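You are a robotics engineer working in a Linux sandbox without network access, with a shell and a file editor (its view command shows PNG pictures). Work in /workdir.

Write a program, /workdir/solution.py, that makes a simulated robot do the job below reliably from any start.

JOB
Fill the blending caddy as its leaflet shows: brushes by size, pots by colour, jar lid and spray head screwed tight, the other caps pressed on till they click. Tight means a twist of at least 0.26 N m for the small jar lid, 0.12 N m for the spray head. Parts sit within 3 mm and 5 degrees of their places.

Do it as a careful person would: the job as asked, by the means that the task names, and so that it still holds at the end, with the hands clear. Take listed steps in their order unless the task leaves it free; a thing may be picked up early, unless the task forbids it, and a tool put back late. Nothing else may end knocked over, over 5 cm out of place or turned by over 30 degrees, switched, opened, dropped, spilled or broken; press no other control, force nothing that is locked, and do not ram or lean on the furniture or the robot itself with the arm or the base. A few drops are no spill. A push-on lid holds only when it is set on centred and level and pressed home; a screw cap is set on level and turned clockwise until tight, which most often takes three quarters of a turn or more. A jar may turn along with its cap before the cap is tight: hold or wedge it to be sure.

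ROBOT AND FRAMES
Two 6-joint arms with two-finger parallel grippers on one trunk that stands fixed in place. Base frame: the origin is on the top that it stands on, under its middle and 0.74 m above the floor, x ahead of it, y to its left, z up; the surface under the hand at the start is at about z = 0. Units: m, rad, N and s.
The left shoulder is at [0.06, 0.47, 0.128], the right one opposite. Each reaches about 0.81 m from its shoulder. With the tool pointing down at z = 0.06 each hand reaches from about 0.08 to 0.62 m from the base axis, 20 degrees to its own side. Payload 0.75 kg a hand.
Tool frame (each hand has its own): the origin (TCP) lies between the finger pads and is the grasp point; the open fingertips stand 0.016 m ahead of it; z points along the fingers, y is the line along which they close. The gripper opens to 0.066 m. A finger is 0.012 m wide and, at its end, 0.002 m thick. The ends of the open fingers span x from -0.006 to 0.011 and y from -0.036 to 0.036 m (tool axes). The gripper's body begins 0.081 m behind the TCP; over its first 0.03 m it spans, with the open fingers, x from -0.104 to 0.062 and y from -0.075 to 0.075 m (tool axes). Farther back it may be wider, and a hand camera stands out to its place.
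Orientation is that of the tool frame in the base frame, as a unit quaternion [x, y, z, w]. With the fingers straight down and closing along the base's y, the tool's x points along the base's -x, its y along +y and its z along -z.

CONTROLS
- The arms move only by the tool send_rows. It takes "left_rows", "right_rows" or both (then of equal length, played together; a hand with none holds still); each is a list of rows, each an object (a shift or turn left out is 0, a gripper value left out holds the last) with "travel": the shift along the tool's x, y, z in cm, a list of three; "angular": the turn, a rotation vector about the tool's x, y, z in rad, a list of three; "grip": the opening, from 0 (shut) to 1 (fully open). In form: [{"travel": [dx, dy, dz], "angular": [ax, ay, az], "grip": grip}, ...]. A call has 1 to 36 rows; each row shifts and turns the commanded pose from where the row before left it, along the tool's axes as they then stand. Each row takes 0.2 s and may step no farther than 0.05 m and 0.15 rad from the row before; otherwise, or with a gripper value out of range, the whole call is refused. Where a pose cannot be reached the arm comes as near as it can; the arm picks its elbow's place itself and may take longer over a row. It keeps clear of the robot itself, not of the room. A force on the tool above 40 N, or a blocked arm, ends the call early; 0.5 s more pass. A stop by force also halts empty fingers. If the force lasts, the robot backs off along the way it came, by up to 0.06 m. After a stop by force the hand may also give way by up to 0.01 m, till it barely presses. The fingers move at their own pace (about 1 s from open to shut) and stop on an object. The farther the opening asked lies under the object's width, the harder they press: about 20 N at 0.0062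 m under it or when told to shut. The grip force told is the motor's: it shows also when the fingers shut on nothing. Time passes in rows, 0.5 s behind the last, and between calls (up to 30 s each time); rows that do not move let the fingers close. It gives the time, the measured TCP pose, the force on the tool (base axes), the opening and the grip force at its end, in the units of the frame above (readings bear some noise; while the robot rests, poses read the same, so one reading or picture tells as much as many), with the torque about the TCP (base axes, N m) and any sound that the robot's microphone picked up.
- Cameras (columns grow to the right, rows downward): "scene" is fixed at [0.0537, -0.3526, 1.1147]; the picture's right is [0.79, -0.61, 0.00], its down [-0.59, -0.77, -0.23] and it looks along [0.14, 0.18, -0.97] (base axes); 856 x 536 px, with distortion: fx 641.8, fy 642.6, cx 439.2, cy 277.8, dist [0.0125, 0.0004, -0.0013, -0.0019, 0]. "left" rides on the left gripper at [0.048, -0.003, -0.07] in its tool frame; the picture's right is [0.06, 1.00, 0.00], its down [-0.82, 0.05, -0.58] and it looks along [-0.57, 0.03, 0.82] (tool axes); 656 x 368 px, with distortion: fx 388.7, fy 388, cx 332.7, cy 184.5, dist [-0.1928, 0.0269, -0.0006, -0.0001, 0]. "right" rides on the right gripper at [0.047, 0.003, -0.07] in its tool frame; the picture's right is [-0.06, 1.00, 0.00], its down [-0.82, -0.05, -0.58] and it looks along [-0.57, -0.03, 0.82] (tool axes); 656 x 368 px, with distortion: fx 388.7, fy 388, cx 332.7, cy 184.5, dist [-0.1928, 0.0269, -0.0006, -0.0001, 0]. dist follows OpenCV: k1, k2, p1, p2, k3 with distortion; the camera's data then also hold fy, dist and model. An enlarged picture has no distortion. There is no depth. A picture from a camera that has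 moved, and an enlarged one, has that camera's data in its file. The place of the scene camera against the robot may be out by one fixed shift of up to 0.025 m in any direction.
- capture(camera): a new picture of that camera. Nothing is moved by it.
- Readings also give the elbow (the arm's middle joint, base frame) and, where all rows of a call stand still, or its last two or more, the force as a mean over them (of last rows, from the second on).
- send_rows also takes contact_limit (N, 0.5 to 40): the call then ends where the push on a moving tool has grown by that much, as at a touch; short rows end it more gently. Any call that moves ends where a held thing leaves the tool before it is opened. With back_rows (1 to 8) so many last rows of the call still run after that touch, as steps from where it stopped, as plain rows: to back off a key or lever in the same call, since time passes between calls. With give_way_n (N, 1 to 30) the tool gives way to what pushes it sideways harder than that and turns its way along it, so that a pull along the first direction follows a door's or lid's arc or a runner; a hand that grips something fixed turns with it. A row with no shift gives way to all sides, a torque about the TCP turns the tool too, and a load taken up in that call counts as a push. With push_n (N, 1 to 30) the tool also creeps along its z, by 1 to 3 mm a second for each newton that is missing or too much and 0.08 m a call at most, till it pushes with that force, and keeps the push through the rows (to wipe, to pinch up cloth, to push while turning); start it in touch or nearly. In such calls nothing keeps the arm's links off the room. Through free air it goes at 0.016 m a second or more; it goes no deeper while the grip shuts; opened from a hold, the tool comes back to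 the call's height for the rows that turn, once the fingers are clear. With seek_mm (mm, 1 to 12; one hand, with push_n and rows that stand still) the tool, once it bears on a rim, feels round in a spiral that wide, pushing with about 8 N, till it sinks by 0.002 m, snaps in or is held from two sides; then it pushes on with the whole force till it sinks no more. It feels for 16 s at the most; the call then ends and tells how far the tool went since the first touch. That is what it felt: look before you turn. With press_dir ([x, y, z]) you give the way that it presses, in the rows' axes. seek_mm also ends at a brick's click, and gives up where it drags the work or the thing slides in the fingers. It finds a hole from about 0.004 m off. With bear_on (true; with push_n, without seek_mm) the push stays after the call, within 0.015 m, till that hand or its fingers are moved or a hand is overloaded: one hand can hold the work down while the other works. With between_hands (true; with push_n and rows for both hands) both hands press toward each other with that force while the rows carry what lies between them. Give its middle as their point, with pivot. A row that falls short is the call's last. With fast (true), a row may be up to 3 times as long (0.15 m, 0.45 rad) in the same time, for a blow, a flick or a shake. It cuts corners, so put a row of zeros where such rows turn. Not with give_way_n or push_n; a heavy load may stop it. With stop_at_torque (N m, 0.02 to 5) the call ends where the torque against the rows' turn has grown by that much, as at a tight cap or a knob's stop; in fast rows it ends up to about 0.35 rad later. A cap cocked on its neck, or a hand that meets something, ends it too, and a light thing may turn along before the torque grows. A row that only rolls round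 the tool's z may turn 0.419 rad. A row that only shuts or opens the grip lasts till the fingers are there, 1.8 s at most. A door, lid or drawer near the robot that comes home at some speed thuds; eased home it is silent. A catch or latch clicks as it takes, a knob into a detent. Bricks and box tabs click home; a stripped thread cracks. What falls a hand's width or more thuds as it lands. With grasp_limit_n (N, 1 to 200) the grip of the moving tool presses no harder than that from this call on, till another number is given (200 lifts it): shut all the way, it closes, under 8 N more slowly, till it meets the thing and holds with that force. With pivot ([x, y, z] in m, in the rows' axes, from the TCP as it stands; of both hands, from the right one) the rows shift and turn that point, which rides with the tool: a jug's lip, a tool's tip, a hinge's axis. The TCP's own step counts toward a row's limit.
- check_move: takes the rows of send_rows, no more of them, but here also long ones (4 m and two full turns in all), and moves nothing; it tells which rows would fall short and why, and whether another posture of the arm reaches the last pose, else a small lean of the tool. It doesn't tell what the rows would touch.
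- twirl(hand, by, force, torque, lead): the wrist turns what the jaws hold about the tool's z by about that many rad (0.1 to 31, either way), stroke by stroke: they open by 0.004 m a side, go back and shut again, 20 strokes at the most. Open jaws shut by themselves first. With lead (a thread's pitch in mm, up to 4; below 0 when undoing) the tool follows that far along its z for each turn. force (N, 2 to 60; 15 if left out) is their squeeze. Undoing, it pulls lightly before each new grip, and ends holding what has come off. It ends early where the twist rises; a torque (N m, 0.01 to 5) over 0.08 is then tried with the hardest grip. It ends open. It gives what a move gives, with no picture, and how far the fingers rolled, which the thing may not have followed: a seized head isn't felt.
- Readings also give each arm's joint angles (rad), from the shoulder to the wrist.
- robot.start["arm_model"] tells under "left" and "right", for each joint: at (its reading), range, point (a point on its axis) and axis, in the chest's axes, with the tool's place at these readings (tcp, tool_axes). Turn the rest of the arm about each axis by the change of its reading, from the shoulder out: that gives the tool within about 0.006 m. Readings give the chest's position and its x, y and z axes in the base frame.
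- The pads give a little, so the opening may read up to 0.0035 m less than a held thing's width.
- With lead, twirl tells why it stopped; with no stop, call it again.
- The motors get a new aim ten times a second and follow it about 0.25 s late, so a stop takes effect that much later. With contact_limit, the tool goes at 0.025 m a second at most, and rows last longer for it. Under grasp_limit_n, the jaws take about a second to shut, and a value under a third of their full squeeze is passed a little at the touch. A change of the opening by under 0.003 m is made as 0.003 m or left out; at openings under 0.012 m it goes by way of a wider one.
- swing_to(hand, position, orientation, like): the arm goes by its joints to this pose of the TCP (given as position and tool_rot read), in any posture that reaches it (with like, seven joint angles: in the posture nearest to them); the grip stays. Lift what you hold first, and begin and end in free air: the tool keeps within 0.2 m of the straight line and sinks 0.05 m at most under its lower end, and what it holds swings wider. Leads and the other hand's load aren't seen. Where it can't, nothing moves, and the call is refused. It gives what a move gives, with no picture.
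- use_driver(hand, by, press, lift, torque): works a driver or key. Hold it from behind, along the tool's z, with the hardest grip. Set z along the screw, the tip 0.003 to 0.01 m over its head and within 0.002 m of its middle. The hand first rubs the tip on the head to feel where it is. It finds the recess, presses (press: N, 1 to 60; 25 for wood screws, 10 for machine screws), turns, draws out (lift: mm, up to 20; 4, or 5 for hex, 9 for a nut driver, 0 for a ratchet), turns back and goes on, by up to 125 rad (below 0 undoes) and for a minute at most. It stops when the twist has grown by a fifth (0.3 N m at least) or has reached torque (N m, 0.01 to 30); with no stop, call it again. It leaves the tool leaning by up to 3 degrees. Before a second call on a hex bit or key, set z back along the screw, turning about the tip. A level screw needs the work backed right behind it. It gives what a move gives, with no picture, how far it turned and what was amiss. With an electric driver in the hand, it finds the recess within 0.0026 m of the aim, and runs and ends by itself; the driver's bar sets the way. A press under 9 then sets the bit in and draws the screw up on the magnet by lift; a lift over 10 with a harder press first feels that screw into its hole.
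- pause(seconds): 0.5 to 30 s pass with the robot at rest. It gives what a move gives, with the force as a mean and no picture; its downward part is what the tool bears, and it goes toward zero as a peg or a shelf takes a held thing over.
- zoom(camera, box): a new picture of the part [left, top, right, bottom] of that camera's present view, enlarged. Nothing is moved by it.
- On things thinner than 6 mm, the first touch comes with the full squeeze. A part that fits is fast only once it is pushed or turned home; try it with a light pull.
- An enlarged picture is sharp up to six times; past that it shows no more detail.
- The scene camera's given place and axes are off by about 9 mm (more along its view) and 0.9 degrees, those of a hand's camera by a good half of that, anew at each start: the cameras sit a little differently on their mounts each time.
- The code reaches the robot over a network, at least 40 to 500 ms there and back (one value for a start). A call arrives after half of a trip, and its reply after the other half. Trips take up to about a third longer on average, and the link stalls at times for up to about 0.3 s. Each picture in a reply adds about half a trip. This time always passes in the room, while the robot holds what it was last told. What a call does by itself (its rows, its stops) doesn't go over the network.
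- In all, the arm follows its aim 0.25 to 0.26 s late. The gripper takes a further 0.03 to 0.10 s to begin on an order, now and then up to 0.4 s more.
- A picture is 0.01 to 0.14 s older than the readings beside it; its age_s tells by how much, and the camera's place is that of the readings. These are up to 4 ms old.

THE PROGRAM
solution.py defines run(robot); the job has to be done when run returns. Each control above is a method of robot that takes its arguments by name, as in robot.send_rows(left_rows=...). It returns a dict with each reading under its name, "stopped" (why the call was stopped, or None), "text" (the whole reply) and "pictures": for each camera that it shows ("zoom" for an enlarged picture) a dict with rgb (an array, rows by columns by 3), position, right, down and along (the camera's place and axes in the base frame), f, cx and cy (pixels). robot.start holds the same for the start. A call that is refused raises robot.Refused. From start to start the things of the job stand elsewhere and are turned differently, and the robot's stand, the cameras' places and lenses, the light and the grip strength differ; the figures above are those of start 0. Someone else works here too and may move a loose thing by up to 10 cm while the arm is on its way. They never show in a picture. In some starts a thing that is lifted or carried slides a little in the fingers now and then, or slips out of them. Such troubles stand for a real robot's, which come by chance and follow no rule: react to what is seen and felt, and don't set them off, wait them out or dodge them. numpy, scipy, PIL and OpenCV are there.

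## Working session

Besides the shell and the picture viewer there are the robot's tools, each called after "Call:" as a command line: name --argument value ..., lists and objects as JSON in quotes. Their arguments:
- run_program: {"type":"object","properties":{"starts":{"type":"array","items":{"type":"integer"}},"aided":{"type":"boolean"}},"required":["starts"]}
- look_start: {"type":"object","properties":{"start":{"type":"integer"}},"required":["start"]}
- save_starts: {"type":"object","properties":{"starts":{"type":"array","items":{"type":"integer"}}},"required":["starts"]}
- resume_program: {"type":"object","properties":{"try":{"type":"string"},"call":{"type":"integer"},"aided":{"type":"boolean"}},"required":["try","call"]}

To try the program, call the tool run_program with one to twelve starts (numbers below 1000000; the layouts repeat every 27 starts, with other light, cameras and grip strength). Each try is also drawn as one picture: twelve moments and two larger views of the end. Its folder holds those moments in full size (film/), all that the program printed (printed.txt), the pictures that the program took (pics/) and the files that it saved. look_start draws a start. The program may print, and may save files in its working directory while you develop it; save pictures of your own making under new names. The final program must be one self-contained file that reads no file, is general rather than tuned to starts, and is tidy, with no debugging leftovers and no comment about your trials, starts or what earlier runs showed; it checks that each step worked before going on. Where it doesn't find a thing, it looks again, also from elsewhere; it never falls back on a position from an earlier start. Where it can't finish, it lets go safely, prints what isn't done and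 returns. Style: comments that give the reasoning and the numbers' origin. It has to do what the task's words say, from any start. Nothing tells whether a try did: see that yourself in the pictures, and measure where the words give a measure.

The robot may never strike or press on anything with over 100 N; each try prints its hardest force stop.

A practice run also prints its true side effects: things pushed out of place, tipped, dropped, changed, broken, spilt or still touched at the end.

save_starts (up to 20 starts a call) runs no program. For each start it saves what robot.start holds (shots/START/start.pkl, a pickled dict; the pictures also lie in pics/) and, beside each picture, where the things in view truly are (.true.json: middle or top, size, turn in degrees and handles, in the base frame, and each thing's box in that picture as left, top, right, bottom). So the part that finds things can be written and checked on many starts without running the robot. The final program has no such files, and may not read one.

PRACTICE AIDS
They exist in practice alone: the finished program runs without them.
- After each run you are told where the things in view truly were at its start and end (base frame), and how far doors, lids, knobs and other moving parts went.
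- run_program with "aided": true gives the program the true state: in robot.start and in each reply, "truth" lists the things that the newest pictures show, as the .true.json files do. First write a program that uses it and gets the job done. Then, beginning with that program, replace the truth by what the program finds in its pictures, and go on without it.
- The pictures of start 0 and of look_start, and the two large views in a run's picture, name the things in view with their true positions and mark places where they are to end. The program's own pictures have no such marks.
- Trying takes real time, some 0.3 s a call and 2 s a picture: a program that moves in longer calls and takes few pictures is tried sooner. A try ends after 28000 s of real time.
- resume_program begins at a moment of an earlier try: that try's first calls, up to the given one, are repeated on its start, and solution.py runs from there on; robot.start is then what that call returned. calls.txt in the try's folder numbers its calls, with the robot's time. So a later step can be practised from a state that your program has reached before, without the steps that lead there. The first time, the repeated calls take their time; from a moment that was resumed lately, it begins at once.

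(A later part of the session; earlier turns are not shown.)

```bash
cd /workdir && cat src/90_job.py; cat dev/trace.py
```

```text
# ------------------------------------------------------------------------------------------------
# Seating parts, pressing caps on and screwing them tight
# ------------------------------------------------------------------------------------------------

# Where to try next, around the aim, if a part has landed on a rim. Holes are 1 mm wider than parts.
NUDGES = np.vstack([0 * Z, 0 * Z, 1.3 * MM * circle(5)[[0, 2, 4, 1, 3]], 2.6 * MM * circle(7)[[0, 3, 6, 2, 5, 1, 4]]])
FOOT_HOLD = 4 * MM * Z     # the TCP on a vessel's axis when the fingertips reach 20 mm up from its foot
ROLL = 130 * DEG           # one stroke of the wrist


def downward(force):
    return np.r_[-force * Z, 0, 0, 0]


def clicked(arm):
    return 'snap' in arm.heard or 'click' in arm.heard


class Fitter(Hands):

    def aim(self, arm, seat):
        """One picture shows the held part and the caddy. It gives the tool pose for a seat in it."""
        view = self.picture(arm)
        self.sight_held(arm, view)
        return self.tool_for(arm, self.sight_caddy(arm, view) @ seat)

    def press(self, arm, tool):
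        """Push a cap down, harder and harder, till it clicks. That takes 8 to 12 N if it is centred."""
        for force in (8, 13, 18):
            if not clicked(arm):
                arm.guide(shift((arm.tool - tool)[2, 3] * Z) @ tool, touching=True, load=downward(force))
        arm.guide(shift((arm.tool - tool)[2, 3] * Z) @ tool, touching=True)
        arm.held.snaps = not clicked(arm)

    def settle(self, arm, tool, touch):
        """Lower the held part till it rests, and tell whether it is in."""
        part = arm.held
        height = self.descend(arm, tool, touch)
        if part.snaps and height < part.gates[-1] + 3 * MM:
            self.press(arm, tool)
            return not part.snaps
        return height < part.rest

    def insert(self, arm, seat):
        """Lower the held part through its gates. If it lands on a rim, raise it, look again and aim a little aside."""
        part, arm.heard = arm.held, ''
        slender = isinstance(part.shape, Brush)
        early, late = (4 * MM, 7 * MM) if slender else (MM, 3 * MM)    # a brush's length is seen less exactly
        for nudge in NUDGES:
            tool = shift(nudge) @ self.aim(arm, seat)
            if all(self.descend(arm, tool, gate + early, gate - late) < gate - late for gate in part.gates[:-1]):
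                if self.settle(arm, tool, part.gates[-1] + early):
                    return
                if not slender and (arm.tool - tool)[2, 3] < part.gates[-1] + 3 * MM:
                    # Feeling round for the way in overshoots about as far as it had to go.
                    arm.seek()
                    tool = shift((arm.tool - tool)[:3, 3] * [0.5, 0.5, 0]) @ tool
                    if self.settle(arm, tool, (arm.tool - tool)[2, 3]):
                        return
            arm.follow(arm.line(shift((part.gates[0] + LIFT) * Z) @ tool), speed=0.5)
        raise Trouble(f'the {part.name} does not go in')

    def put_down(self, arm, stop):
        if not self.over_seat(arm.held, stop):
            return super().put_down(arm, stop)
        seat = inverse(self.caddy) @ stop
        self.carry(arm, stop)
        self.insert(arm, seat)
        self.release(arm, self.caddy @ seat)

    def run_down(self, arm):
        """Turn a cap clockwise on a vessel in its well, pressing lightly, stroke by stroke."""
        cap, base = arm.held, arm.tool
        centre, middle = (base @ arm.grasp)[:3, 3], 24
        turns = np.arange(-middle, middle + 1) * 5 * DEG
        angles = arm.angles_for(about(centre, turn(2, turns)) @ base)
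        opening = arm.hold.width + 10 * MM
        free = Space(arm, self.obstacles(arm, self.parts[cap.vessel]), opening).room(angles) > 4 * MM
        smooth = abs(np.diff(angles, axis=0)).max(1) < 0.3
        first = middle + int(np.cumprod(free[middle + 1:] & smooth[middle:]).sum())
        last = middle - int(np.cumprod(free[middle - 1::-1] & smooth[middle - 1::-1]).sum())
        if first - last < 4:
            raise Trouble(f'there is no room to turn the {cap.name}')
        at, turned, sunk = middle, 0, 0

        def poses(indices):
            return shift(sunk * Z) @ about(centre, turn(2, turns[indices])) @ base

        # By 330 degrees the thread has surely taken, and the vessel begins to turn along.
        while turned < 330 * DEG:
            if at > last:
                arm.follow(arm.line(*poses(np.arange(at, last - 1, -1))), speed=0.5, free=False, load=downward(7))
                turned, sunk = turned + turns[at] - turns[last], (arm.tool - base)[2, 3]
                arm.guide(poses(last), touching=True)
            at = first if turned < 330 * DEG else middle
            arm.grip(opening)
            arm.follow(arm.line(*poses(np.arange(last, at + 1))))
            arm.guide(poses(at))
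            arm.guide(poses(at))
            arm.grip(0)
            if not arm.holds_its_width():
                raise Trouble(f'the fingers lost the {cap.name}')

    def join_vessel(self, arm):
        """Look whether the vessel has come up with its cap. If so, the thread has taken."""
        cap, vessel = arm.held, self.parts[arm.held.vessel]
        view, lower = self.picture(arm), shift(-CAPPED[cap.shape].height * Z)
        hanging, standing = (Fit([view], vessel.shape, pose, [0.03, 0.03, 1e-4, 2 * MM, 2 * MM, 3 * MM], (8, 5, 3, 2),
                                 blockers=[solid.corners for solid in arm.cargo()])
                             for pose in (arm.tool @ arm.grasp @ lower, vessel.pose))
        if standing.share > max(hanging.share + 0.15, 0.5):
            raise Trouble(f'the thread of the {cap.name} has not taken')
        cap.join(self.parts.pop(vessel.name))
        arm.hold, arm.origin = arm.hold.at(inverse(lower) @ arm.hold.pose), vessel.pose
        arm.first_grasp = arm.grasp = arm.grasp @ lower
        self.sight_held(arm, view)

    def meeting(self, arm, helper):
        """Postures in which one hand holds a vessel about level and the other is ready to take its foot."""
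        side = np.sign(helper.shoulder[1, 3])
        x, y, z, yaw, tilt, spin = grid([0.3, 0.36, 0.42], [-0.04, 0.04], [0.26, 0.33], [-20, 0, 20],
                                        [80, 90, 100], np.arange(12) * 30).T
        vessels = shift(np.c_[x, y, z]) @ turn(2, yaw * DEG) @ turn(0, side * tilt * DEG) @ turn(2, spin * DEG)
        holding = arm.angles_for(vessels @ inverse(arm.grasp))
        # The helper's wrist rolls round the vessel's axis, so any roll will do to begin with.
        ready = solve_angles(inverse(helper.base) @ vessels @ shift(FOOT_HOLD - BACK_OFF * Z))
        ready[:, 5] = -ROLL / 2
        with self.imagined(parked=helper):
            room = self.space(arm).room(holding)
        with self.imagined(parked=arm):
            stroke = ready[:, None] + np.linspace(0, ROLL, 5)[:, None] * np.eye(6)[5]
            room = np.minimum(room, self.space(helper, FULL_OPENING).room(stroke).min(1))
        merit = np.where(room > 0.015, arm.ease(holding) + helper.ease(ready) + np.minimum(ready[:, 4], 0.8)
                         - 0.5 * span(holding, arm.angles), -9)
        best = merit.argmax()
        if merit[best] == -9:
            raise Trouble('there is no room for the hands to meet')
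        return holding[best], ready[best]

    def sight_foot(self, helper, vessel, pose):
        """The two arms disagree by up to 5 mm, so the helper looks for itself."""
        fit = Fit([self.picture(helper)], vessel.shape, pose, [0.004, 0.004, 1e-4, 3 * MM, 3 * MM, 2 * MM],
                  (25, 14, 9, 5, 3, 2))
        return fit.pose if fit.share > 0.4 else pose

    def centre_on_foot(self, helper, pose):
        """Put the open fingers round the foot of a vessel, along its axis."""
        now = helper.tool
        tool = shift(spot(pose, FOOT_HOLD) - now[:3, 3]) @ about(now[:3, 3], swing(now[:3, 2], pose[:3, 2])) @ now
        tool = tool @ shift(-MM * X)    # a little toward the middle of the pads
        if length((tool - now)[:3, 3]) > 0.02:
            helper.follow(helper.line(tool @ shift(-0.03 * Z), tool @ shift(-6 * MM * Z)), speed=0.7)
            helper.guide(tool @ shift(-3 * MM * Z))
        helper.guide(tool)
        helper.guide(tool)

    def twist_tight(self, arm, helper):
        """Roll the held vessel against its cap in steps. It tells the greatest lasting twist.

        The moment read includes the wrist's friction, which is measured with open fingers first.
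        A running thread bumps every 30 degrees, so only a twist that lasts that long counts.
        """
        vessel, lasting = arm.held, [0]
        pose = self.sight_foot(helper, vessel, arm.tool @ arm.grasp)
        helper.hold = Hold(helper, None, vessel.shape.foot, FULL_OPENING)
        self.centre_on_foot(helper, pose)
        for _ in range(6):
            pose = self.sight_foot(helper, vessel, pose)
            self.centre_on_foot(helper, pose)
            friction = np.mean([helper.roll(0.06) for _ in range(3)][1:])
            helper.grip(0)
            if not helper.holds_its_width():
                raise Trouble(f'the {helper.name} hand missed the foot of the {vessel.name}')
            twists, done = [0, 0], False
            while helper.readings[5] < ROLL / 2 and not done:
                twists.append(helper.roll(0.13) - friction)
                lasting.append(max(np.median(twists[-4:]), min(twists[-2:]) - 0.05))
                # From about 0.15 N m over the twist asked, the cap rolls out of the other hand.
                done = lasting[-1] > vessel.tight + 0.09 or np.sum(np.array(lasting) > vessel.tight + 0.04) > 5
            helper.roll(-0.03)
            if done:
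                break
            helper.grip(FULL_OPENING)
            helper.roll(-ROLL / 2 - helper.readings[5])
        self.back_off(helper)
        return max(lasting)

    def tighten(self, arm):
        """A vessel turns along in its well long before its cap is tight. So it is lifted out by
        the cap, the other hand takes its foot and twists it tight, and it is put back."""
        helper, vessel = self.other(arm), arm.held
        arm.follow(arm.line(shift((CADDY.TOP - CADDY.FLOOR + LIFT) * Z) @ arm.tool), speed=0.5)
        if vessel.vessel:
            self.join_vessel(arm)
        holding, ready = self.meeting(arm, helper)
        self.go(arm, holding)
        self.go(helper, ready, FULL_OPENING)
        # The twist read is up to a fifth too high.
        if self.twist_tight(arm, helper) < 1.2 * vessel.tight:
            raise Trouble(f'the {vessel.name} does not get tight')
        vessel.tight = 0
        self.park(helper)
        self.carry(arm, self.seat_of(vessel))
        self.insert(arm, vessel.seat)


# ------------------------------------------------------------------------------------------------
# The job
# ------------------------------------------------------------------------------------------------

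ATTEMPTS = 6


class Job(Fitter):

    def is_home(self, part):
        """Whether a part is done with and in its seat, as near as a picture tells (about 2 mm)."""
        off = inverse(self.seat_of(part)) @ part.pose
        facing = np.cos(heading(off[:3, 0]) - part.shape.spins).max()
        return (not part.tight and not part.snaps and length(off[:3, 3]) < 6 * MM
                and min(off[2, 2], facing) > np.cos(8 * DEG))

    def sight_seated(self, arm, part):
        """Look whether a part has stayed in its seat as the fingers left it."""
        view = self.picture(arm)
        fit = Fit([view], part.shape, part.pose, [0.02, 0.02, 0.05, 2 * MM, 2 * MM, MM], (10, 6, 3, 2),
                  blockers=self.blockers(part))
        part.pose = fit.pose
        if merit_of(fit, [view], part) < 0.2 or not self.is_home(part):
            part.lost = True
            raise Trouble(f'the {part.name} is not seen in its seat')

    def install(self, part):
        if not self.is_home(part):
            arm = self.fetch(part)
            # What is taken in its seat isn't pulled out: a cap may be half fast, and a brush only needs turning.
            if not self.over_seat(part, arm.origin):
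                self.lift(arm)
                self.carry(arm, self.seat_of(part))
            self.insert(arm, part.seat)
            if part.vessel:
                self.run_down(arm)
            if part.tight:
                self.tighten(arm)
            self.release(arm, self.seat_of(part))
            self.sight_seated(arm, part)
        part.seated = True

    def stage(self, part):
        """The brushes will stand 0.2 m high. What they would cut off is moved out beforehand."""
        with self.imagined(self.later(part)):
            late = self.best_take(part)
        if len(part.shape.rests) and late < EASY and self.best_take(part) > late + 0.3:
            self.relay(part, *self.plan_relay(part))

    def recover(self):
        """After trouble, find out what the hands hold, and free them."""
        for arm in self.arms:
            if arm.hold is not None:
                arm.take_hold()
            if arm.held is not None and not arm.holds_its_width():
                part, pose = arm.held, arm.tool @ arm.grasp
                part.pose = pose if self.over_seat(part, pose) else shift(pose[:3, 3] * [1, 1, 0]) @ part.shape.attitudes[0]
                part.lost, arm.held = True, None
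            if arm.held is None and arm.hold is not None:
                self.back_off(arm)
        for arm in self.arms:
            if arm.held is not None:
                with contextlib.suppress(Trouble):
                    self.lift(arm)
                self.park(self.other(arm))
                self.set_aside(arm)

    def persist(self, step, part):
        """Do a step with a part, and begin it anew after trouble."""
        for _ in range(ATTEMPTS):
            try:
                self.recover()
                if part.lost:
                    self.search(part)
                return step(part)
            except (Trouble, self.robot.Refused) as trouble:
                print(f'Trouble: {trouble}.')
        raise Trouble(f'{ATTEMPTS} attempts with the {part.name} have failed')

    def prepare(self):
        self.calibrate()
        self.take_stock()
        for part in self.parts.values():
            if part.lost:
                self.search(part)

    def fill(self):
        for step in (self.stage, self.install):
            for part in list(self.parts.values()):
                if not part.seated:
                    self.persist(step, part)

    def withdraw(self):
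        """Leave nothing in the hands, and both of them clear."""
        for step in (self.recover, self.recover, lambda: self.park(self.left), lambda: self.park(self.right)):
            with contextlib.suppress(Trouble, self.robot.Refused):
                step()


def run(robot):
    job = Job(robot)
    try:
        job.prepare()
        job.fill()
    except (Trouble, robot.Refused) as trouble:
        print(f'Giving up: {trouble}.')
    job.withdraw()
    missing = [part.name for part in job.parts.values() if not part.seated]
    print('Not done: ' + ', '.join(missing) + '.' if missing else 'The caddy is filled.')


# ---- tracing (development only) ----
import builtins
class G: robot = None; log = None; raw = None; n = 0; fits = []; truth = {}; troubles = []; stats = []; job = None
def say(*a):
    builtins.print(f'c{G.robot.calls} t{G.robot.now:.0f}', *a, file=G.log, flush=True)
def print(*a):
    G.troubles.append(f'c{G.robot.calls} ' + ' '.join(map(str, a))); say('!!!', *a)
def mm(v): return '(' + ' '.join(f'{x * 1e3:.1f}' for x in np.ravel(v)) + ')'
def dg(v): return '(' + ' '.join(f'{x / DEG:.1f}' for x in np.ravel(v)) + ')'
def lean_of(h): return np.degrees(np.arctan2(-(h.pose[2, 0]), -h.pose[2, 2]))
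def extra(r): return ' | '.join(l for l in r['text'].split('\n') if l and not l.startswith(('left', 'right', 'chest', 'time', 'truth')))[:200]
def wrap(cls, name):
    def deco(g):
        f = getattr(cls, name); setattr(cls, name, lambda self, *a, **k: g(f, self, *a, **k))
    return deco
_fit2 = Fit.__init__
def _fit3(self, views, shape, *a, **k):
    _fit2(self, views, shape, *a, **k); self.shape = shape; G.fits = G.fits[-12:] + [self]
Fit.__init__ = _fit3
def shot(tag, view, *pairs):
    im = None
    for shape, pose, col in pairs: im = overlay(view, shape, pose, im, col)
    cv2.imwrite(f'c{view.call:04d}_{tag}.jpg', im[:, :, ::-1], [cv2.IMWRITE_JPEG_QUALITY, 85])
def fit_of(pose):
    return next((f for f in G.fits[::-1] if np.allclose(f.pose, pose, atol=1e-7)), G.fits[-1])
def q(f): return f'{f.count:.0f}/{len(f.hits)}'
@wrap(Workplace, 'picture')
def _(f, w, arm):
    v = f(w, arm); v.call = G.robot.calls; t = G.robot.last.get('truth', []); t = t['things'] if isinstance(t, dict) else t
    for x in t: G.truth[x['name']] = x
    if w.stocked: KEPT.append(dict(call=v.call, readings=v.readings, opening=v.opening, arm=arm.name, truth=t, caddy=w.caddy, held=arm.held and arm.held.name, grasp=arm.grasp, first=arm.first_grasp))
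    return v
KEPT = []
@wrap(Arm, 'take_readings')
def _(f, arm, r):
    f(arm, r)
    if G.raw: builtins.print(f'c{G.robot.calls} t{G.robot.now:.1f} {arm.name[0]} {sys._getframe(2).f_code.co_name} at {mm(arm.tool[:3, 3])} miss {mm((arm.tool - arm.tool_at(getattr(arm, "goal", arm.angles)))[:3, 3])} F {r[arm.name + "_ft_force"]} M {r[arm.name + "_moment"]} w {arm.opening * 1e3:.1f} {r[arm.name + "_finger_force"]} {extra(r)}', file=G.raw, flush=True)
    if G.log and 'heard' in r['text']: say('   ', [l for l in r['text'].split('\n') if 'heard' in l])
import sys
@wrap(Hands, 'sight_part')
def _(f, w, v, part):
    before = part.pose
    try: pose = f(w, v, part)
    except Trouble:
        shot('lost', v, (part.shape, before, (255, 0, 0))); raise
    ft = fit_of(pose); say(f'  sight {q(ft)} merit {merit_of(ft, [v], part):.2f} moved {mm((pose - before)[:3, 3])} turned {dg(untwist(pose @ inverse(before))[:3])}')
    shot('part', v, (part.shape, before, (255, 0, 0)), (part.shape, pose, (0, 255, 0))); return pose
@wrap(Hands, 'take')
def _(f, w, part, hold):
    arm = hold.arm; say(f' take {part.name} {arm.name} lean {lean_of(hold):.0f} head {heading(hold.pose[:3, 1]) / DEG:.0f} w {hold.width * 1e3:.1f} gap {hold.gap * 1e3:.1f} at {mm(part.pose[:3, 3])}')
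    f(w, part, hold); say(f'  held w {arm.opening * 1e3:.1f} off {mm(untwist(arm.grasp @ arm.hold.pose)[3:])} ease {arm.ease(arm.angles):.1f}'); return arm
@wrap(Hands, 'sight_held')
def _(f, w, arm, v):
    before = arm.grasp; f(w, arm, v); ft = fit_of(v.tool @ arm.grasp); d = untwist(shift(-PAD) @ arm.grasp @ inverse(before) @ shift(PAD))
    say(f'  in hand {q(ft)} slip {dg(d[:3])} {mm(d[3:])} w {arm.opening * 1e3:.1f}'); G.held = [(arm.held.shape, v.tool @ before, (255, 0, 0)), (ft.shape, ft.pose, (0, 255, 0))]; shot('held', v, *G.held)
@wrap(Hands, 'sight_caddy')
def _(f, w, arm, v):
    before = w.caddy; pose = f(w, arm, v); ft = G.fits[-1]; s = arm.held.seat if arm.held else np.eye(4)
    say(f'  caddy {q(ft)} seat moved {mm((ft.pose @ s - before @ s)[:3, 3])}'); shot('held', v, *G.held, (CADDY, pose, (0, 255, 255))); return pose
@wrap(Hands, 'descend')
def _(f, w, arm, tool, touch, passed=-np.inf):
    h = f(w, arm, tool, touch, passed); say(f'  descend touch {touch * 1e3:.0f} -> {h * 1e3:.1f} side {mm((arm.tool - tool)[:2, 3])}' + (' BLOCKED' if h > (passed if passed > -1 else arm.held.rest) else '')); return h
@wrap(Arm, 'seek')
def _(f, arm):
    before = arm.tool; f(arm); say('  seek', mm((arm.tool - before)[:3, 3]), extra(G.robot.last)); G.stats.append('seek:' + arm.held.name)
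@wrap(Fitter, 'press')
def _(f, w, arm, tool):
    was = clicked(arm); f(w, arm, tool); say(f'  press (clicked before {was}) -> {clicked(arm)} at {mm((arm.tool - tool)[:3, 3])}')
@wrap(Fitter, 'insert')
def _(f, w, arm, seat):
    G.aims = 0; say(f' insert {arm.held.name} ease {arm.ease(arm.angles):.1f}')
    try: f(w, arm, seat)
    finally:
        if G.aims > 1: G.stats.append(f'{arm.held.name}x{G.aims}')
@wrap(Fitter, 'aim')
def _(f, w, arm, seat):
    G.aims += 1; return f(w, arm, seat)
@wrap(Fitter, 'run_down')
def _(f, w, arm):
    z = arm.tool[2, 3]; f(w, arm); say(f'  run down: sunk {(z - arm.tool[2, 3]) * 1e3:.1f} to {mm((arm.tool @ arm.grasp - w.seat_of(arm.held))[:3, 3])}')
@wrap(Fitter, 'join_vessel')
def _(f, w, arm):
    G.fits = []
    try: f(w, arm)
    finally:
        a, b = G.fits[:2]; say(f'  hanging {q(a)} standing {q(b)}'); shot('join', a.views[0], (b.shape, b.pose, (255, 0, 0)), (a.shape, a.pose, (0, 255, 0)))
@wrap(Fitter, 'sight_foot')
def _(f, w, helper, vessel, pose):
    new = f(w, helper, vessel, pose); ft = G.fits[-1]; say(f'  foot {q(ft)} moved {mm((ft.pose - pose)[:3, 3])}'); shot('foot', ft.views[0], (vessel.shape, pose, (255, 0, 0)), (vessel.shape, ft.pose, (0, 255, 0))); return new
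@wrap(Arm, 'roll')
def _(f, arm, angle):
    m = f(arm, angle); G.rolls.append(f'{m:.2f}' if angle > .1 else f'f{m:.2f}' if angle > 0 else '/'); return m
@wrap(Fitter, 'twist_tight')
def _(f, w, arm, helper):
    G.rolls = []; r = 0
    try: r = f(w, arm, helper); return r
    finally: say('  twist', ' '.join(G.rolls), f'=> {r:.2f}'); G.stats.append(f'T{r:.2f}')
@wrap(Job, 'sight_seated')
def _(f, w, arm, part):
    try: f(w, arm, part)
    finally:
        ft = G.fits[-1]; d = untwist(inverse(w.seat_of(part)) @ ft.pose); v = ft.views[0]
        say(f'  seated {q(ft)} merit {merit_of(ft, [v], part):.2f} off {mm(d[3:])} {dg(d[:3])}'); shot('seated', v, (part.shape, w.seat_of(part), (255, 0, 0)), (part.shape, ft.pose, (0, 255, 0)))
@wrap(Workplace, 'search')
def _(f, w, part):
    before = {p: p.pose for p in w.parts.values()}; say('search', part.name)
    try: f(w, part)
    finally: say(' found', {p.name: mm((p.pose - b)[:3, 3]) for p, b in before.items() if b is not None and (p is part or length((p.pose - b)[:3, 3]) > .003)})
def save(w):
    keep = w.views, w.sightings, w.random; w.views, w.sightings, w.random = [], [], None
    dump(f'w{G.robot.calls}.pkl', w); w.views, w.sightings, w.random = keep
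for _name in ('install', 'stage'):
    @wrap(Job, _name)
    def _(f, w, part, name=_name):
        if name == 'install': say('==', part.name); save(w)
        return f(w, part)
@wrap(Job, 'prepare')
def _(f, w):
    if RESUME is None: f(w); say('prepared', [p.name for p in w.parts.values() if p.lost], w.wall); save(w)
RESUME = None
_run, _Job = run, Job
def run(robot):
    global Job
    G.robot = Spy(robot); G.log, G.raw = open('log.txt', 'w'), open('raw.txt', 'w'); t = time.process_time()
    if RESUME:
        w = undump(RESUME, G.robot); w.random = np.random.default_rng(2); G.robot.calls = int(RESUME.split('/w')[-1][:-4]); w.robot = G.robot
        for a in w.arms: a.robot = G.robot
        Job = lambda robot: w
    try: _run(G.robot)
    except Exception: builtins.print(traceback.format_exc()[-1200:]); traceback.print_exc(file=G.log)
    pickle.dump(KEPT, open('kept.pkl', 'wb'))
    builtins.print(G.robot.stamp(), f'cpu {time.process_time() - t:.0f}', ' '.join(G.stats)); builtins.print('\n'.join(G.troubles)[-1200:])
```

```bash
cd /workdir && cat src/50_space.py src/60_find.py; cat dev/harness.py
```

```text
# ------------------------------------------------------------------------------------------------
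# Keeping clear of things
# ------------------------------------------------------------------------------------------------

def box_balls(low, high, pad):
    """Balls (x, y, z, radius) that stand for a box: large ones inside, small ones along its edges."""
    low, high = np.array(low), np.array(high)
    radius = (high - low).min() / 2
    inner = grid(*(np.linspace(a + radius, b - radius, int((b - a) / radius / 1.7 + 0.1)) for a, b in zip(low, high)))
    outer = grid(*(np.linspace(a, b, int((b - a) / 0.02) + 2) for a, b in zip(low, high)))
    outer = outer[np.sum((outer == low) | (outer == high), 1) >= 2]
    return np.vstack([np.c_[inner, np.full(len(inner), radius + pad)], np.c_[outer, np.full(len(outer), pad)]])


# The gripper in its tool frame, measured in pictures: slide rail, camera, motor, second camera.
GRIPPER_BODY = np.vstack([
    box_balls([-0.025, -0.075, -0.1], [0.042, 0.075, -0.073], 3 * MM),
    box_balls([0.03, -0.011, -0.092], [0.063, 0.011, -0.068], 3 * MM),
    box_balls([-0.03, -0.03, -0.135], [0.03, 0.03, -0.1], 3 * MM),
    box_balls([-0.11, -0.024, -0.14], [-0.025, 0.024, -0.093], 4 * MM)])
WRIST_BALLS = np.array([[0, 0, z, 0.042] for z in (-0.15, -0.175, -0.2)])
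FOREARM_BALLS = np.array([[0, 0, z, 0.042] for z in np.linspace(0, 0.27, 10)])
UPPER_ARM_BALLS = np.array([[0, 0, z, 0.05] for z in np.linspace(0.18, 0.3, 4)] + [[0.06, 0, 0.3, 0.055]])
FAR = 0.03    # more room than this is no better


def finger_balls(opening):
    balls = []
    for z in (0.016, 0.009, 0.001, -0.008, -0.018, -0.029, -0.041, -0.053, -0.065):
        low, high, inner, outer = finger_section(z, opening)
        pad = 0.3 * MM + 0.03 * (0.016 - z)
        balls += [[x, side * y, z, pad] for side in (-1, 1) for y in (inner, outer)
                  for x in np.linspace(low, high, 2 if z > -0.005 else 4)]
    return np.array(balls)


def arm_solids(arm):
    """An arm as an obstacle for the other one."""
    frames = arm.base @ link_frames(arm.angles)
    shoulder, elbow, wrist, tool = frames[1, :3, 3], frames[2, :3, 3], frames[4, :3, 3], frames[6]
    reach = arm.opening / 2
    return [rod(shoulder, elbow, 0.07), rod(elbow, wrist, 0.045), rod(wrist, spot(tool, -0.1 * Z), 0.045),
            box(tool, [-0.025, -0.075, -0.1], [0.063, 0.075, -0.068]),
            box(tool, [-0.11, -0.024, -0.14], [0, 0.024, -0.093])] + [
        box(tool, [low, -reach - width, z - 0.021], [high, reach + width, z])
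        for z in (0.016, -0.005, -0.026, -0.047)
        for low, high, _, width in [finger_section(z - 0.021, 0)]] + arm.cargo()


class Space:
    """The room that an arm has, with its fingers at some opening and perhaps a part in them.

    cargo are balls in the tool frame. upright is the direction in the tool frame that has to keep
    pointing up, for things that could spill.
    """

    def __init__(self, arm, solids, opening, cargo=np.zeros((0, 4)), upright=None):
        self.arm, self.solids, self.upright = arm, solids, upright
        self.hand = np.vstack([GRIPPER_BODY, cargo, finger_balls(opening), WRIST_BALLS])
        self.bulky = len(GRIPPER_BODY) + len(cargo)
        self.radii = np.r_[self.hand[:, 3], FOREARM_BALLS[:, 3], UPPER_ARM_BALLS[:, 3]]

    def room(self, angles, floor=True):
        """The least distance to any obstacle for each set of angles; negative if it collides or is NaN.

        Without floor, the table only counts where it is hit: low grasps have to come close to it.
        """
        flat = np.reshape(angles, (-1, 6))
        room = np.full(len(flat), -1.0)
        usable = np.flatnonzero(self.arm.in_range(flat))
        for first in range(0, len(usable), 500):
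            room[usable[first:first + 500]] = self.measure(flat[usable[first:first + 500]], floor)
        return room.reshape(np.shape(angles)[:-1])

    def measure(self, angles, floor):
        frames = self.arm.base @ link_frames(angles)
        balls = np.concatenate([moved(frames[:, 6], self.hand[:, :3]), moved(frames[:, 3], FOREARM_BALLS[:, :3]),
                                moved(frames[:, 1], UPPER_ARM_BALLS[:, :3])], 1)
        gaps = balls[..., 2] - self.radii
        if not floor:
            gaps = np.where(gaps > 0, FAR, gaps)
        # The hand and its cargo against the arm's own forearm, a rod 0.03 m in radius.
        own = moved(inverse(frames[:, 3]) @ frames[:, 6], self.hand[:self.bulky, :3])
        own[..., 2] -= np.clip(own[..., 2], 0, FOREARM - 0.03)
        own = (length(own) - 0.03 - self.radii[:self.bulky]).min(1)
        low, high = (balls - self.radii[:, None]).min(1) - FAR, (balls + self.radii[:, None]).max(1) + FAR
        for solid in self.solids:
            near = np.flatnonzero(np.all((high > solid.low) & (low < solid.high), 1))
            if len(near):
                reach = self.radii[:, None] + FAR
                which, ball = np.nonzero(np.all((balls[near] + reach > solid.low) & (balls[near] - reach < solid.high), 2))
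                which = near[which]
                gaps[which, ball] = np.minimum(gaps[which, ball], solid.distance(balls[which, ball]) - self.radii[ball])
        return np.minimum(gaps.min(1), np.where(own > 0, FAR, own))

    def levelled(self, path):
        """The nearest postures with the cargo upright."""
        if self.upright is None:
            return path
        tools = self.arm.tool_at(path)
        return self.arm.angles_for(about(tools[..., :3, 3], swing(tools[..., :3, :3] @ self.upright, Z)) @ tools)

    def route(self, start, goal, margin=0.012):
        """Legs of a way through free air. Near its two ends it needs no more room than they have."""
        if not self.arm.in_range(goal):
            raise Trouble(f'the {self.arm.name} arm cannot reach there')
        # A joint may have come to rest a little beyond the range that is planned in.
        start = np.clip(start, JOINT_LOW + self.arm.offsets + 1.01 * JOINT_RESERVE, JOINT_HIGH + self.arm.offsets - 1.01 * JOINT_RESERVE)
        ends = np.array([start, goal])
        end_places, end_room = self.arm.tool_at(ends)[:, :3, 3], self.room(ends)

        def leg(a, b):
            path = np.linspace(a, b, int(span(a, b) / 0.008) + 2)
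            path[1:-1] = self.levelled(path[1:-1]) if len(path) > 2 else path[1:-1]
            if not abs(np.diff(path, axis=0)).max() < 0.25:
                return None
            away = length(self.arm.tool_at(path)[:, None, :3, 3] - end_places)
            needed = np.minimum(margin, (end_room - 1.5 * MM + 0.1 * away).min(1))
            clear = np.all(self.room(path[::5]) >= needed[::5]) and np.all(self.room(path) >= needed)
            return path if clear else None

        def straightened(stops):
            legs, at = [], 0
            while at < len(stops) - 1:
                for to in range(len(stops) - 1, at, -1):
                    path = leg(stops[at], stops[to])
                    if path is not None:
                        break
                else:
                    return None
                legs.append(path)
                at = to
            return legs

        # Straight, or over the top: both ends raised to one height.
        for height in np.arange(end_places[:, 2].min(), 0.46, 0.04):
            lift = shift(np.maximum(height - end_places[:, 2:], 0) * Z)
            raised = self.arm.angles_for(lift @ self.arm.tool_at(ends))
            legs = straightened([start, *raised[self.room(raised) > margin], goal])
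            if legs:
                return legs
        # Else two trees of random stops grow toward each other.
        rng = np.random.default_rng(0)
        trees = [[[start]], [[goal]]]
        for attempt in range(1500):
            mine, other = trees[attempt % 2], trees[1 - attempt % 2]
            stop = start + (goal - start) * rng.uniform(-0.1, 1.1, 6) + rng.normal(size=6) * rng.uniform(0.1, 0.9)
            branch = min(mine, key=lambda stops: span(stops[-1], stop))
            stop = self.levelled(branch[-1] + (stop - branch[-1]) * min(1, 0.3 / span(branch[-1], stop)))
            if self.room(stop) < 0 or leg(branch[-1], stop) is None:
                continue
            mine.append(branch + [stop])
            meet = min(other, key=lambda stops: span(stops[-1], stop))
            if leg(stop, meet[-1]) is not None:
                stops = mine[-1] + meet[::-1]
                legs = straightened(stops[::-1] if attempt % 2 else stops)
                if legs:
                    return legs
        raise Trouble(f'no free way for the {self.arm.name} arm')


# ------------------------------------------------------------------------------------------------
# Finding things in the survey pictures
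# ------------------------------------------------------------------------------------------------

TABLE = (-0.1, -0.8), (0.7, 0.38)    # the part of the table that the hands can reach


def table_colour(views):
    """The commonest of the brighter colours in some pictures: that of the bare table."""
    colours = np.vstack([view.rgb[::4, ::4][view.fingers[::4, ::4] == 0] for view in views]) + 1.0
    colours = colours[colours.sum(1) > np.median(colours.sum(1))]
    logs = np.log(colours)
    centre = np.median(logs, 0)
    for _ in range(6):
        off = logs - centre
        centre = logs[(abs(off.mean(1)) < 0.25) & (off.std(1) < 0.04)].mean(0)
    return np.exp(centre)


def edge_directions(image, seen, blur=0.8):
    """The direction across edges as cosine and sine of twice its angle, scaled to 1 for any clear edge."""
    logs = cv2.GaussianBlur(np.log(image + 20), (0, 0), blur)
    gx, gy = (cv2.Sobel(logs, cv2.CV_32F, dx, 1 - dx) / 8 for dx in (0, 1))
    seen = cv2.erode(seen.astype(np.float32), np.ones((7, 7), np.uint8))
    xx, yy, xy = (gx * gx).mean(2), (gy * gy).mean(2), (gx * gy).mean(2)
    # A soft shadow changes as fast all round; an edge stands out from what is beside it.
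    power = xx + yy + 1e-9
    scale = 2 * seen * np.maximum(1 - cv2.GaussianBlur(power, (0, 0), 2.5) / power, 0) / (power + 0.012 ** 2)
    return (xx - yy) * scale, 2 * xy * scale, seen


def ring_scores(directions, radius, width):
    """At each cell, the share of a circle round it that lies on an edge, and the share in sight."""
    offsets = np.arange(-int(radius + 2 * width + 1), int(radius + 2 * width + 1) + 1)
    x, y = np.meshgrid(offsets, offsets, indexing='ij')
    ring = np.exp(-0.5 * ((np.hypot(x, y) - radius) / width) ** 2)
    ring, angle = ring / ring.sum(), 2 * np.arctan2(y, x)
    cosine, sine, seen = (cv2.filter2D(layer, -1, ring * factor, borderType=cv2.BORDER_CONSTANT)
                          for layer, factor in zip(directions, (np.cos(angle), np.sin(angle), 1)))
    return cosine + sine, seen


def search_caddy(view):
    """The pose on the table at which the caddy's twelve holes match a picture best, and the match."""
    plan = Plan(*TABLE, 2 * MM)
    directions = edge_directions(*plan.redraw(view, CADDY.TOP))
    holes = np.array(list(CADDY.HOLES.values()))
    rings = {radius: np.pad(ring_scores(directions, radius / plan.step, 1.2)[0], 80) for radius in set(holes[:, 2])}
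    best = 0, np.eye(4)
    for yaw in np.arange(0, 360, 2) * DEG:
        cells = np.rint(moved(turn(2, yaw), holes) / plan.step).astype(int) + 80
        score = sum(rings[radius][i:i + plan.shape[0], j:j + plan.shape[1]]
                    for (i, j, _), radius in zip(cells, holes[:, 2]))
        cell = np.unravel_index(score.argmax(), plan.shape)
        if score[cell] > best[0]:
            best = score[cell], shift([*plan.cells[cell], 0]) @ turn(2, yaw)
    return best


def sight_caddy(view, pose, slack):
    """The caddy's pose as one picture shows it, if the camera's aim is off by up to slack (rad)."""
    steps = np.arange(-slack, slack + 1e-6, 0.012)
    tries = view.pose @ twist(grid(steps, steps, [-slack / 3, 0, slack / 3], [0], [0], [0])) @ inverse(view.pose) @ pose
    pose = tries[score_poses(view, CADDY.outline, tries, 3).argmax()]
    fit = Fit([view], CADDY, pose, np.r_[[0.1] * 3, [0.03] * 3], (10, 7, 5, 3, 2, 1.5))
    return fit if fit.count > 90 and fit.share > 0.6 else None


class Sighting:
    """The caddy's pose in the frame of a camera, with weights that say how sure each direction is."""

    def __init__(self, view, fit):
        self.arm, self.readings = view.arm, view.readings
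        self.mount = inverse(view.arm.stated_tool(view.readings)) @ view.stated
        self.caddy = inverse(view.pose) @ fit.pose
        carry = untwist(self.caddy @ twist(np.eye(6) * 1e-6) @ inverse(self.caddy)).T / 1e-6
        # The arm repeats a posture to about 0.5 mrad and 0.15 mm.
        covariance = carry @ fit.covariance @ carry.T + np.diag(np.r_[[5e-4] * 3, [1.5e-4] * 3] ** 2)
        self.weights = np.linalg.cholesky(np.linalg.inv(covariance)).T


def adjust(arms, sightings, caddy):
    """Calibrate the arms so that all sightings show the caddy at one place, flat on the table."""
    count = len(Arm.SPREAD)
    stacks = [[np.array([getattr(one, name) for one in sightings if one.arm is arm])
               for name in ('readings', 'mount', 'caddy', 'weights')] for arm in arms]

    def misses(values):
        pose = caddy @ twist(np.r_[0, 0, values[:3], 0])
        found = []
        for arm, errors, (readings, mounts, seen, weights) in zip(arms, values[3:].reshape(-1, count), stacks):
            arm.calibrate(errors)
            found.append(errors / Arm.SPREAD)
            if len(readings):
                cameras = arm.tool_at(arm.true_angles(readings)) @ mounts @ arm.mount_error
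                found.append((weights @ untwist(inverse(cameras) @ pose @ inverse(seen))[..., None]).ravel())
        return np.concatenate(found)

    values = np.concatenate([np.zeros(3)] + [arm.errors for arm in arms])
    for loss in ('linear', 'soft_l1'):
        values = least_squares(misses, values, x_scale=0.01, loss=loss, f_scale=2, max_nfev=15).x
    misses(values)    # which leaves the arms with the values found
    return caddy @ twist(np.r_[0, 0, values[:3], 0])


# ---- development harness (not part of the final program) ----
import pickle, time, traceback, os, zlib
np.set_printoptions(precision=4, suppress=True, linewidth=180)


class Spy:
    def __init__(self, robot, calls=0):
        self.robot, self.calls, self.start, self.Refused = robot, calls, robot.start, robot.Refused
        self.t0, self.spent, self.now, self.last, self.pics = time.time(), 0, 0, robot.start, 0

    def __getattr__(self, name):
        def call(**kw):
            self.calls += 1
            t = time.time()
            r = getattr(self.robot, name)(**kw)
            self.spent += time.time() - t
            self.now = r.get('time', self.now); self.last = r
            self.pics += name in ('capture', 'zoom')
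            return r
        return call

    def stamp(self):
        return f'[c{self.calls} p{self.pics} sim {self.now:.0f} real {time.time() - self.t0:.0f} wait {self.spent:.0f}]'


SHAPES = {**BRUSHES, 'cjar': CAPPED[JAR_LID], 'cbottle': CAPPED[SPRAY_HEAD]}
LOGN = [0]; FITS = []
def overlay(v, shape, pose, im=None, col=(0, 255, 0)):
    if im is None: im = (np.clip(v.smooth(.5) / 215, 0, 1) ** .75 * 255).astype(np.uint8)
    e = shape.edges(spot(inverse(pose), v.eye)); px, _, vis = e.seen_from(v, pose)
    for p in px[vis]: cv2.circle(im, tuple(np.rint(p * 8).astype(int)), 6, col, -1, cv2.LINE_AA, 3)
    return im
_fit_init = Fit.__init__
def _fit(self, views, *a, **k):
    _fit_init(self, views, *a, **k); self.views = views
Fit.__init__ = _fit


def freeze(o, memo=None):
    """Plain-data copy of the program's objects."""
    memo = {} if memo is None else memo
    if id(o) in memo: return memo[id(o)][0]
    if isinstance(o, Spy): return {'__class': 'robot'}
    if type(o).__module__ == Spy.__module__:
        for k, v in list(globals().items()) + [(('SHAPES', k), v) for k, v in globals().get('SHAPES', {}).items()]:
            if v is o: return {'__class': 'global', 'name': k}
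        d = {'__class': type(o).__name__}; memo[id(o)] = d, o
        for k, v in vars(o).items():
            if k == 'fingers': continue
            d[k] = {'__class': 'png', 'data': cv2.imencode('.png', v)[1].tobytes()} if k == 'rgb' else freeze(v, memo)
        return d
    if isinstance(o, dict): return {k: freeze(v, memo) for k, v in o.items()}
    if isinstance(o, (list, tuple)): return type(o)(freeze(v, memo) for v in o)
    return o


def thaw(d, robot=None, memo=None, top=True):
    memo = {} if memo is None else memo
    def go(d):
        if id(d) in memo: return memo[id(d)]
        if isinstance(d, dict) and '__class' in d:
            c = d['__class']
            if c == 'robot': return robot
            if c == 'png': return cv2.imdecode(np.frombuffer(d['data'], np.uint8), 1)
            if c == 'global': return SHAPES[d['name'][1]] if isinstance(d['name'], tuple) else globals()[d['name']]
            o = object.__new__(globals()[c if c not in ('Workplace', 'Hands') else 'Job']); memo[id(d)] = o
            for k, v in d.items():
                if k not in ('__class', 'eye'): setattr(o, k, go(v))
            return o
        if isinstance(d, dict): return {k: go(v) for k, v in d.items()}
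        if isinstance(d, (list, tuple)): return type(d)(go(v) for v in d)
        return d
    o = go(d)
    for v in memo.values():
        if isinstance(v, View):
            pose = v.pose
            if not getattr(v, 'keep', False): v.place()
    return o


def dump(name, o):
    pickle.dump(freeze(o), open(name, 'wb'))


def undump(name, robot=None):
    return thaw(pickle.load(open(name, 'rb')), robot)




def view_from(path, arm, opening=.066):
    import json
    j = json.load(open(path[:-4] + '.json')); j['rgb'] = cv2.imread(path)[:, :, ::-1]
    keep = arm.readings, arm.opening
    arm.readings = solve_angles(inverse(arm.shoulder) @ stated_camera(j) @ inverse(arm.stated_mount)); arm.opening = opening
    v = View(j, arm); arm.readings, arm.opening = keep
    return v


def renew(w):
    """Bring a survey-time state of an older build up to date."""
    w.leaflets = list(shift([[0.46, -0.26, 0], [0.46, -0.6, 0], [0.52, 0.46, 0]]) @ turn(1, LEAFLET.LEAN))
    w.parts, w.block, w.stocked, w.random = leaflet_parts(), Part('block', BLOCK), False, np.random.default_rng(1)
    w.clutter = None
    for a in w.arms: a.heard, a.first_grasp, a.origin, a.hold = '', None, None, None
```

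```bash
cd /workdir && cat src/70_cell.py
```

```text
# ------------------------------------------------------------------------------------------------
# The workplace: both arms, what is known about the table, and ways to look at it
# ------------------------------------------------------------------------------------------------

DOWN = turn(1, np.pi)    # fingers down, closing along y, the camera on the side of the shoulder


class Workplace:
    def __init__(self, robot):
        self.robot = robot
        self.left, self.right = self.arms = Arm(robot, 'left'), Arm(robot, 'right')
        self.caddy = None
        self.wall = -0.615      # y of the wall on the right, at its nearest until it has been seen
        # The two leaflets, as near as they may stand until they have been seen.
        self.leaflets = list(shift([[0.46, -0.26, 0], [0.46, -0.6, 0], [0.52, 0.46, 0]]) @ turn(1, LEAFLET.LEAN))
        self.parts = leaflet_parts()
        self.block = Part('block', BLOCK)
        self.stocked = False    # whether the arms are calibrated and the things on the table found
        self.clutter = None     # points on whatever else lies on the table
        self.views = []         # the survey pictures
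        self.sightings = []
        self.random = np.random.default_rng(0)

    def other(self, arm):
        return self.left if arm is self.right else self.right

    def furniture(self):
        """The fixed things in the arms' way. The towel rail belongs to the wall; the rest to the robot."""
        world = np.eye(4)
        solids = [box(world, [-1, -1.5, -1], [1.5, self.wall, 1]), box(world, [0.7, -1.5, -1], [1.5, 1.5, 1]),
                  rod([0.005, self.wall + 0.07, 0.366], [-0.5, self.wall + 0.07, 0.366], 0.01),
                  rod([0, 0, 0], [0, 0, 0.06], 0.05), rod([0, 0, 0.03], [-0.15, 0, 0.55], 0.025),
                  rod([-0.11, 0, 0.56], [-0.11, 0, 0.78], 0.09)]
        for arm in self.arms:
            solids += [box(arm.shoulder, [-0.2, -0.11, -0.128], [0, 0.11, -0.06]),
                       Solid(arm.shoulder @ shift(-0.094 * Z), [0.11, 0.11, 0.034], True),
                       Solid(arm.shoulder, [0.07, 0.07, 0.05], True)]
        return solids + [solid.at(pose) for pose in self.leaflets for solid in LEAFLET.bulk]

    def things(self, *without):
        """The caddy and the parts that stand or lie somewhere."""
        solids = [solid.at(self.caddy) for solid in CADDY.bulk] if CADDY not in without else []
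        return solids + [solid for part in (self.block, *self.parts.values()) if part not in without for solid in part.solids()]

    def obstacles(self, arm, *without):
        solids = self.furniture() + arm_solids(self.other(arm))
        if not self.stocked:
            # Until the parts are found, the whole table counts as covered up to the tallest of them.
            return solids + [box(np.eye(4), [-0.1, -0.8, 0], [0.7, 0.8, 0.115])]
        return solids + self.things(*without)

    def blockers(self, *without):
        """What may hide something in a picture. The caddy is too low for that."""
        return [solid.corners for solid in self.things(CADDY, *without)]

    def laden_space(self, part, hold, grasp, pose):
        """The room for an arm with a part in its hand. What is open at the top has to stay upright."""
        cargo = np.vstack([solid.at(grasp).balls() for solid in part.shape.bulk])
        upright = part.shape in (POT, JAR, BOTTLE, CUP, BRIDGE) and pose[2, 2] > 0.9
        return Space(hold.arm, self.obstacles(hold.arm, part), hold.width, cargo, grasp[:3, 2] if upright else None)

    def space(self, arm, opening=0):
        """The room for an arm as it is, or with its fingers opened farther."""
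        if arm.held is None:
            return Space(arm, self.obstacles(arm), max(arm.opening, opening))
        return self.laden_space(arm.held, arm.hold, arm.grasp, arm.tool @ arm.grasp)

    def move_caddy(self, pose):
        for part in self.parts.values():
            if part.seated:
                part.pose = pose @ inverse(self.caddy) @ part.pose
        self.caddy = pose

    @contextlib.contextmanager
    def imagined(self, poses=(), parked=None):
        """For planning: some parts elsewhere, or an arm out of the way."""
        poses = dict(poses)
        before = {part: part.pose for part in poses}, parked and parked.readings
        for part, pose in poses.items():
            part.pose = pose
        if parked:
            parked.readings = self.parking(parked) - parked.offsets
        try:
            yield
        finally:
            for part, pose in before[0].items():
                part.pose = pose
            if parked:
                parked.readings = before[1]

    def go(self, arm, angles, opening=None):
        """Take an arm through free air to a posture."""
        margin = 0.012 if self.stocked else 0.025
        arm.follow(*self.space(arm, opening or 0).route(arm.angles, angles, margin), opening=opening)

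    def parking(self, arm):
        """Out of the other arm's way, in front of its own shoulder."""
        return arm.angles_for(shift([0.34, 0.48 if arm is self.left else -0.46, 0.34]) @ DOWN)

    def park(self, arm):
        if span(arm.angles, self.parking(arm)) > 0.05:
            self.go(arm, self.parking(arm))

    def picture(self, arm):
        return View(self.robot.capture(camera=arm.name)['pictures'][arm.name], arm)

    def viewpoints(self, arm, targets, distances, tilts):
        """Random free postures that aim the arm's camera at one of some points, from within a range
        of distances and of tilts from plumb (deg)."""
        distance, tilt, side, roll = self.random.uniform([distances[0], tilts[0], 0, 0],
                                                         [distances[1], tilts[1], 360, 360], (4000, 4)).T
        cameras = (shift(self.random.choice(targets, len(side))) @ turn(2, side * DEG) @ turn(1, np.pi - tilt * DEG)
                   @ turn(2, roll * DEG) @ shift(-distance[:, None] * Z))
        angles = arm.angles_for(cameras @ inverse(arm.mount))
        with self.imagined(parked=self.other(arm)):
            free = self.space(arm, FULL_OPENING).room(angles) > 0.028
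        return angles[free & (arm.ease(angles) > 0.3) & (cameras[:, 0, 3] > 0)]

    def tour(self, arm, postures):
        """Pictures from these postures, the nearest first. Open fingers hide the least."""
        postures = list(postures)
        if postures:
            self.park(self.other(arm))
        while postures:
            try:
                self.go(arm, postures.pop(np.argmin(span(np.array(postures), arm.angles))), FULL_OPENING)
            except Trouble as trouble:
                print(f'A picture is left out: {trouble}.')
            else:
                yield self.picture(arm)

    def look_over(self, places, count, distances):
        """Pictures that together show these places as often and as closely as so many can."""
        pools = [self.viewpoints(arm, places, distances, (0, 45)) for arm in self.arms]
        worth = []
        for arm, pool in zip(self.arms, pools):
            cameras = arm.tool_at(pool) @ arm.mount
            arm.lens.pose = np.eye(4)
            rays = cameras[:, None, :3, 3] - places
            shown = arm.lens.shows(arm.lens.pixels(moved(inverse(cameras), places))[0])
            worth.append(shown * np.minimum(distances[0] * rays[..., 2] / length(rays) ** 2, 0.8))
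        postures, worth, need, chosen = np.vstack(pools), np.vstack(worth), np.ones(len(places)), []
        for _ in range(min(count, len(postures))):
            chosen.append(np.argmax(worth @ need))
            need *= 1 - 0.8 * worth[chosen[-1]]
            worth[span(postures, postures[chosen[-1]]) < 0.06] = 0
        chosen = np.array(chosen, int)
        tours = {self.left: chosen[chosen < len(pools[0])], self.right: chosen[chosen >= len(pools[0])]}
        return [view for arm, indices in tours.items() for view in self.tour(arm, postures[indices])]

    def survey(self):
        """Pictures of the whole table from above, leaving out where the arms and the leaflet stand."""
        places = grid(*(np.arange(low + 0.04, high, 0.04) for low, high in zip(*TABLE)), [0])
        x, y, _ = places.T
        return self.look_over(places[((x > 0.16) | (abs(y) < 0.36)) & ((x < 0.56) | (y > -0.3))], 24, (0.3, 0.42))

    def calibrate(self):
        """Look at the caddy from many postures of each arm, and work out how the readings are off."""
        self.views = self.survey()
        for arm in self.arms:
            arm.white = table_colour([view for view in self.views if view.arm is arm])
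        guesses = sorted(((*search_caddy(view), view) for view in self.views), key=lambda guess: -guess[0])
        for _, self.caddy, view in guesses:
            if self.note(view, 0.036):
                break
        else:
            raise Trouble('the caddy is not in sight')
        others = [other for other in self.views if other is not view]
        for arm, count in ((self.right, 11), (self.left, 7)):
            pool = self.viewpoints(arm, self.caddy[None, :3, 3], (0.21, 0.3), (0, 48))
            # Postures as unlike each other as can be.
            chosen = [pool[np.argmin(span(pool, arm.angles))]]
            while len(chosen) < count:
                apart = length((pool[:, None] - np.array(chosen)) * [2, 1.5, 1.5, 1, 1.5, 0.5]).min(1)
                chosen.append(pool[apart.argmax()])
            for view in self.tour(arm, chosen):
                self.views.append(view)
                self.note(view, 0.144 if sum(one.arm is arm for one in self.sightings) < 3 else 0.048)
        for view in others:
            view.place()
            self.note(view, 0.024)
        for view in self.views:
            view.place()

    def note(self, view, slack):
        """Add a picture to the calibration if it shows the caddy, with the camera's aim off by up to slack."""
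        fit = sight_caddy(view, self.caddy, slack)
        if fit is not None:
            self.sightings.append(Sighting(view, fit))
            self.caddy = adjust(self.arms, self.sightings, self.caddy)
        return fit is not None

    def identify(self, relief, parts, bar=0.25):
        """Give some parts the poses at which they match best; no two share a place. It tells which were found."""
        caddy, others = CADDY.bulk[0].at(self.caddy), self.furniture() + self.things(CADDY, *parts)
        off_caddy = relief.beside([caddy], 5 * MM)
        floors = [(0, off_caddy & relief.beside(others, 5 * MM), 16),
                  (CADDY.TOP, ~off_caddy & relief.beside(others, CADDY.TOP + 5 * MM), 4)]
        guesses = {shape: [guess for height, allowed, count in floors
                           for guess in relief.guesses(shape, shift(height * Z) @ shape.attitudes, allowed, count)]
                   for shape in {part.shape for part in parts}}
        if SPRAY_HEAD in guesses and self.block.pose is not None:
            guesses[SPRAY_HEAD].append((1, self.block.pose @ shift(BLOCK.top * Z)))
        candidates, found = [], []
        for part in parts:
            unmoved = [] if part.pose is None else [(1, part.pose)]
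            candidates += matches(relief.views, part, guesses[part.shape] + unmoved, self.blockers(*parts))
        for merit, part, pose in sorted(candidates, key=lambda match: -match[0]):
            if merit > bar and part not in found:
                solids = [solid.at(pose) for solid in part.shape.bulk]
                if not any(overlap(solids, other.solids()) for other in found):
                    part.pose, part.lost = pose, False
                    found.append(part)
        return found

    def take_stock(self):
        """Find the leaflets and all parts in the survey pictures."""
        right, left = find_leaflet(self.views, -0.6, -0.27), find_leaflet(self.views, 0.43, 0.6)
        # The left one is out of the survey's sight if it stands farther left than 0.57 m.
        self.leaflets = (self.leaflets[:2] if right is None else [right]) + [
            shift([0.52, 0.57, 0]) @ turn(1, LEAFLET.LEAN) if left is None else left]
        relief, nearest, self.wall = Relief(self.views, *TABLE), self.wall, TABLE[0][1]
        self.identify(relief, [self.block])
        self.identify(relief, list(self.parts.values()))
        # The brushes' rack stands by the wall, the last one's middle at least 0.035 m from it.
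        self.wall = relief.wall(min([nearest] + [spot(part.pose, 0.11 * Z)[1] - 0.035 for part in self.parts.values()
                                                 if isinstance(part.shape, Brush) and not part.lost]))
        self.clutter = relief.clutter(self.things())
        self.stocked = True
        self.find_mouth()

    def search(self, part):
        """Look for a part round where it was last, and then all over the table. Its neighbours
        are looked for too: they may have been moved, and must not be mistaken for it."""
        loose = [other for other in self.parts.values() if other is part or not other.seated]
        if part.pose is not None:
            centre = part.pose[:3, 3] * [1, 1, 0] + part.shape.top / 2 * part.pose[:3, 2] * [1, 1, 0]
            places = centre + grid(*[np.linspace(-0.11, 0.11, 7)] * 2, [0])
            relief = Relief(self.look_over(places, 8, (0.25, 0.38)), centre[:2] - 0.16, centre[:2] + 0.16)
            near = [other for other in loose if other.pose is not None and abs(other.pose[:2, 3] - centre[:2]).max() < 0.2]
            self.identify(relief, near, 0.3)
        if part.lost:
            self.identify(Relief(self.survey(), *TABLE), loose)
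        self.find_mouth()
        if part.lost:
            raise Trouble(f'the {part.name} is nowhere to be seen')

    def find_mouth(self):
        """A lying overcap looks the same both ways round from above; seen along it, its mouth is dark."""
        part = self.parts['overcap']
        if part.lost or part.seated:
            return
        middle, axis = spot(part.pose, part.shape.top / 2 * Z), part.pose[:3, 2]
        choices = []
        for arm in self.arms:
            pool = self.viewpoints(arm, middle[None], (0.15, 0.3), (25, 55))
            eyes = (arm.tool_at(pool) @ arm.mount)[:, :3, 3]
            rays = middle + np.linspace(0.1, 1, 20)[:, None, None] * (eyes - middle)
            clear = np.all([solid.distance(rays) > 0.01 for solid in self.things(part)], (0, 1))
            worth = abs(unit(eyes - middle) @ axis) + clear - 0.2 * span(pool, arm.angles)
            choices += [(worth.max(), arm, pool[worth.argmax()])] if len(pool) else []
        views = [view for _, arm, posture in sorted(choices, key=lambda one: -one[0])[:1] for view in self.tour(arm, [posture])]
        if views:
            poses = part.pose @ part.shape.doubles
            part.pose = poses[likeness(views, part, poses).argmax()]
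```

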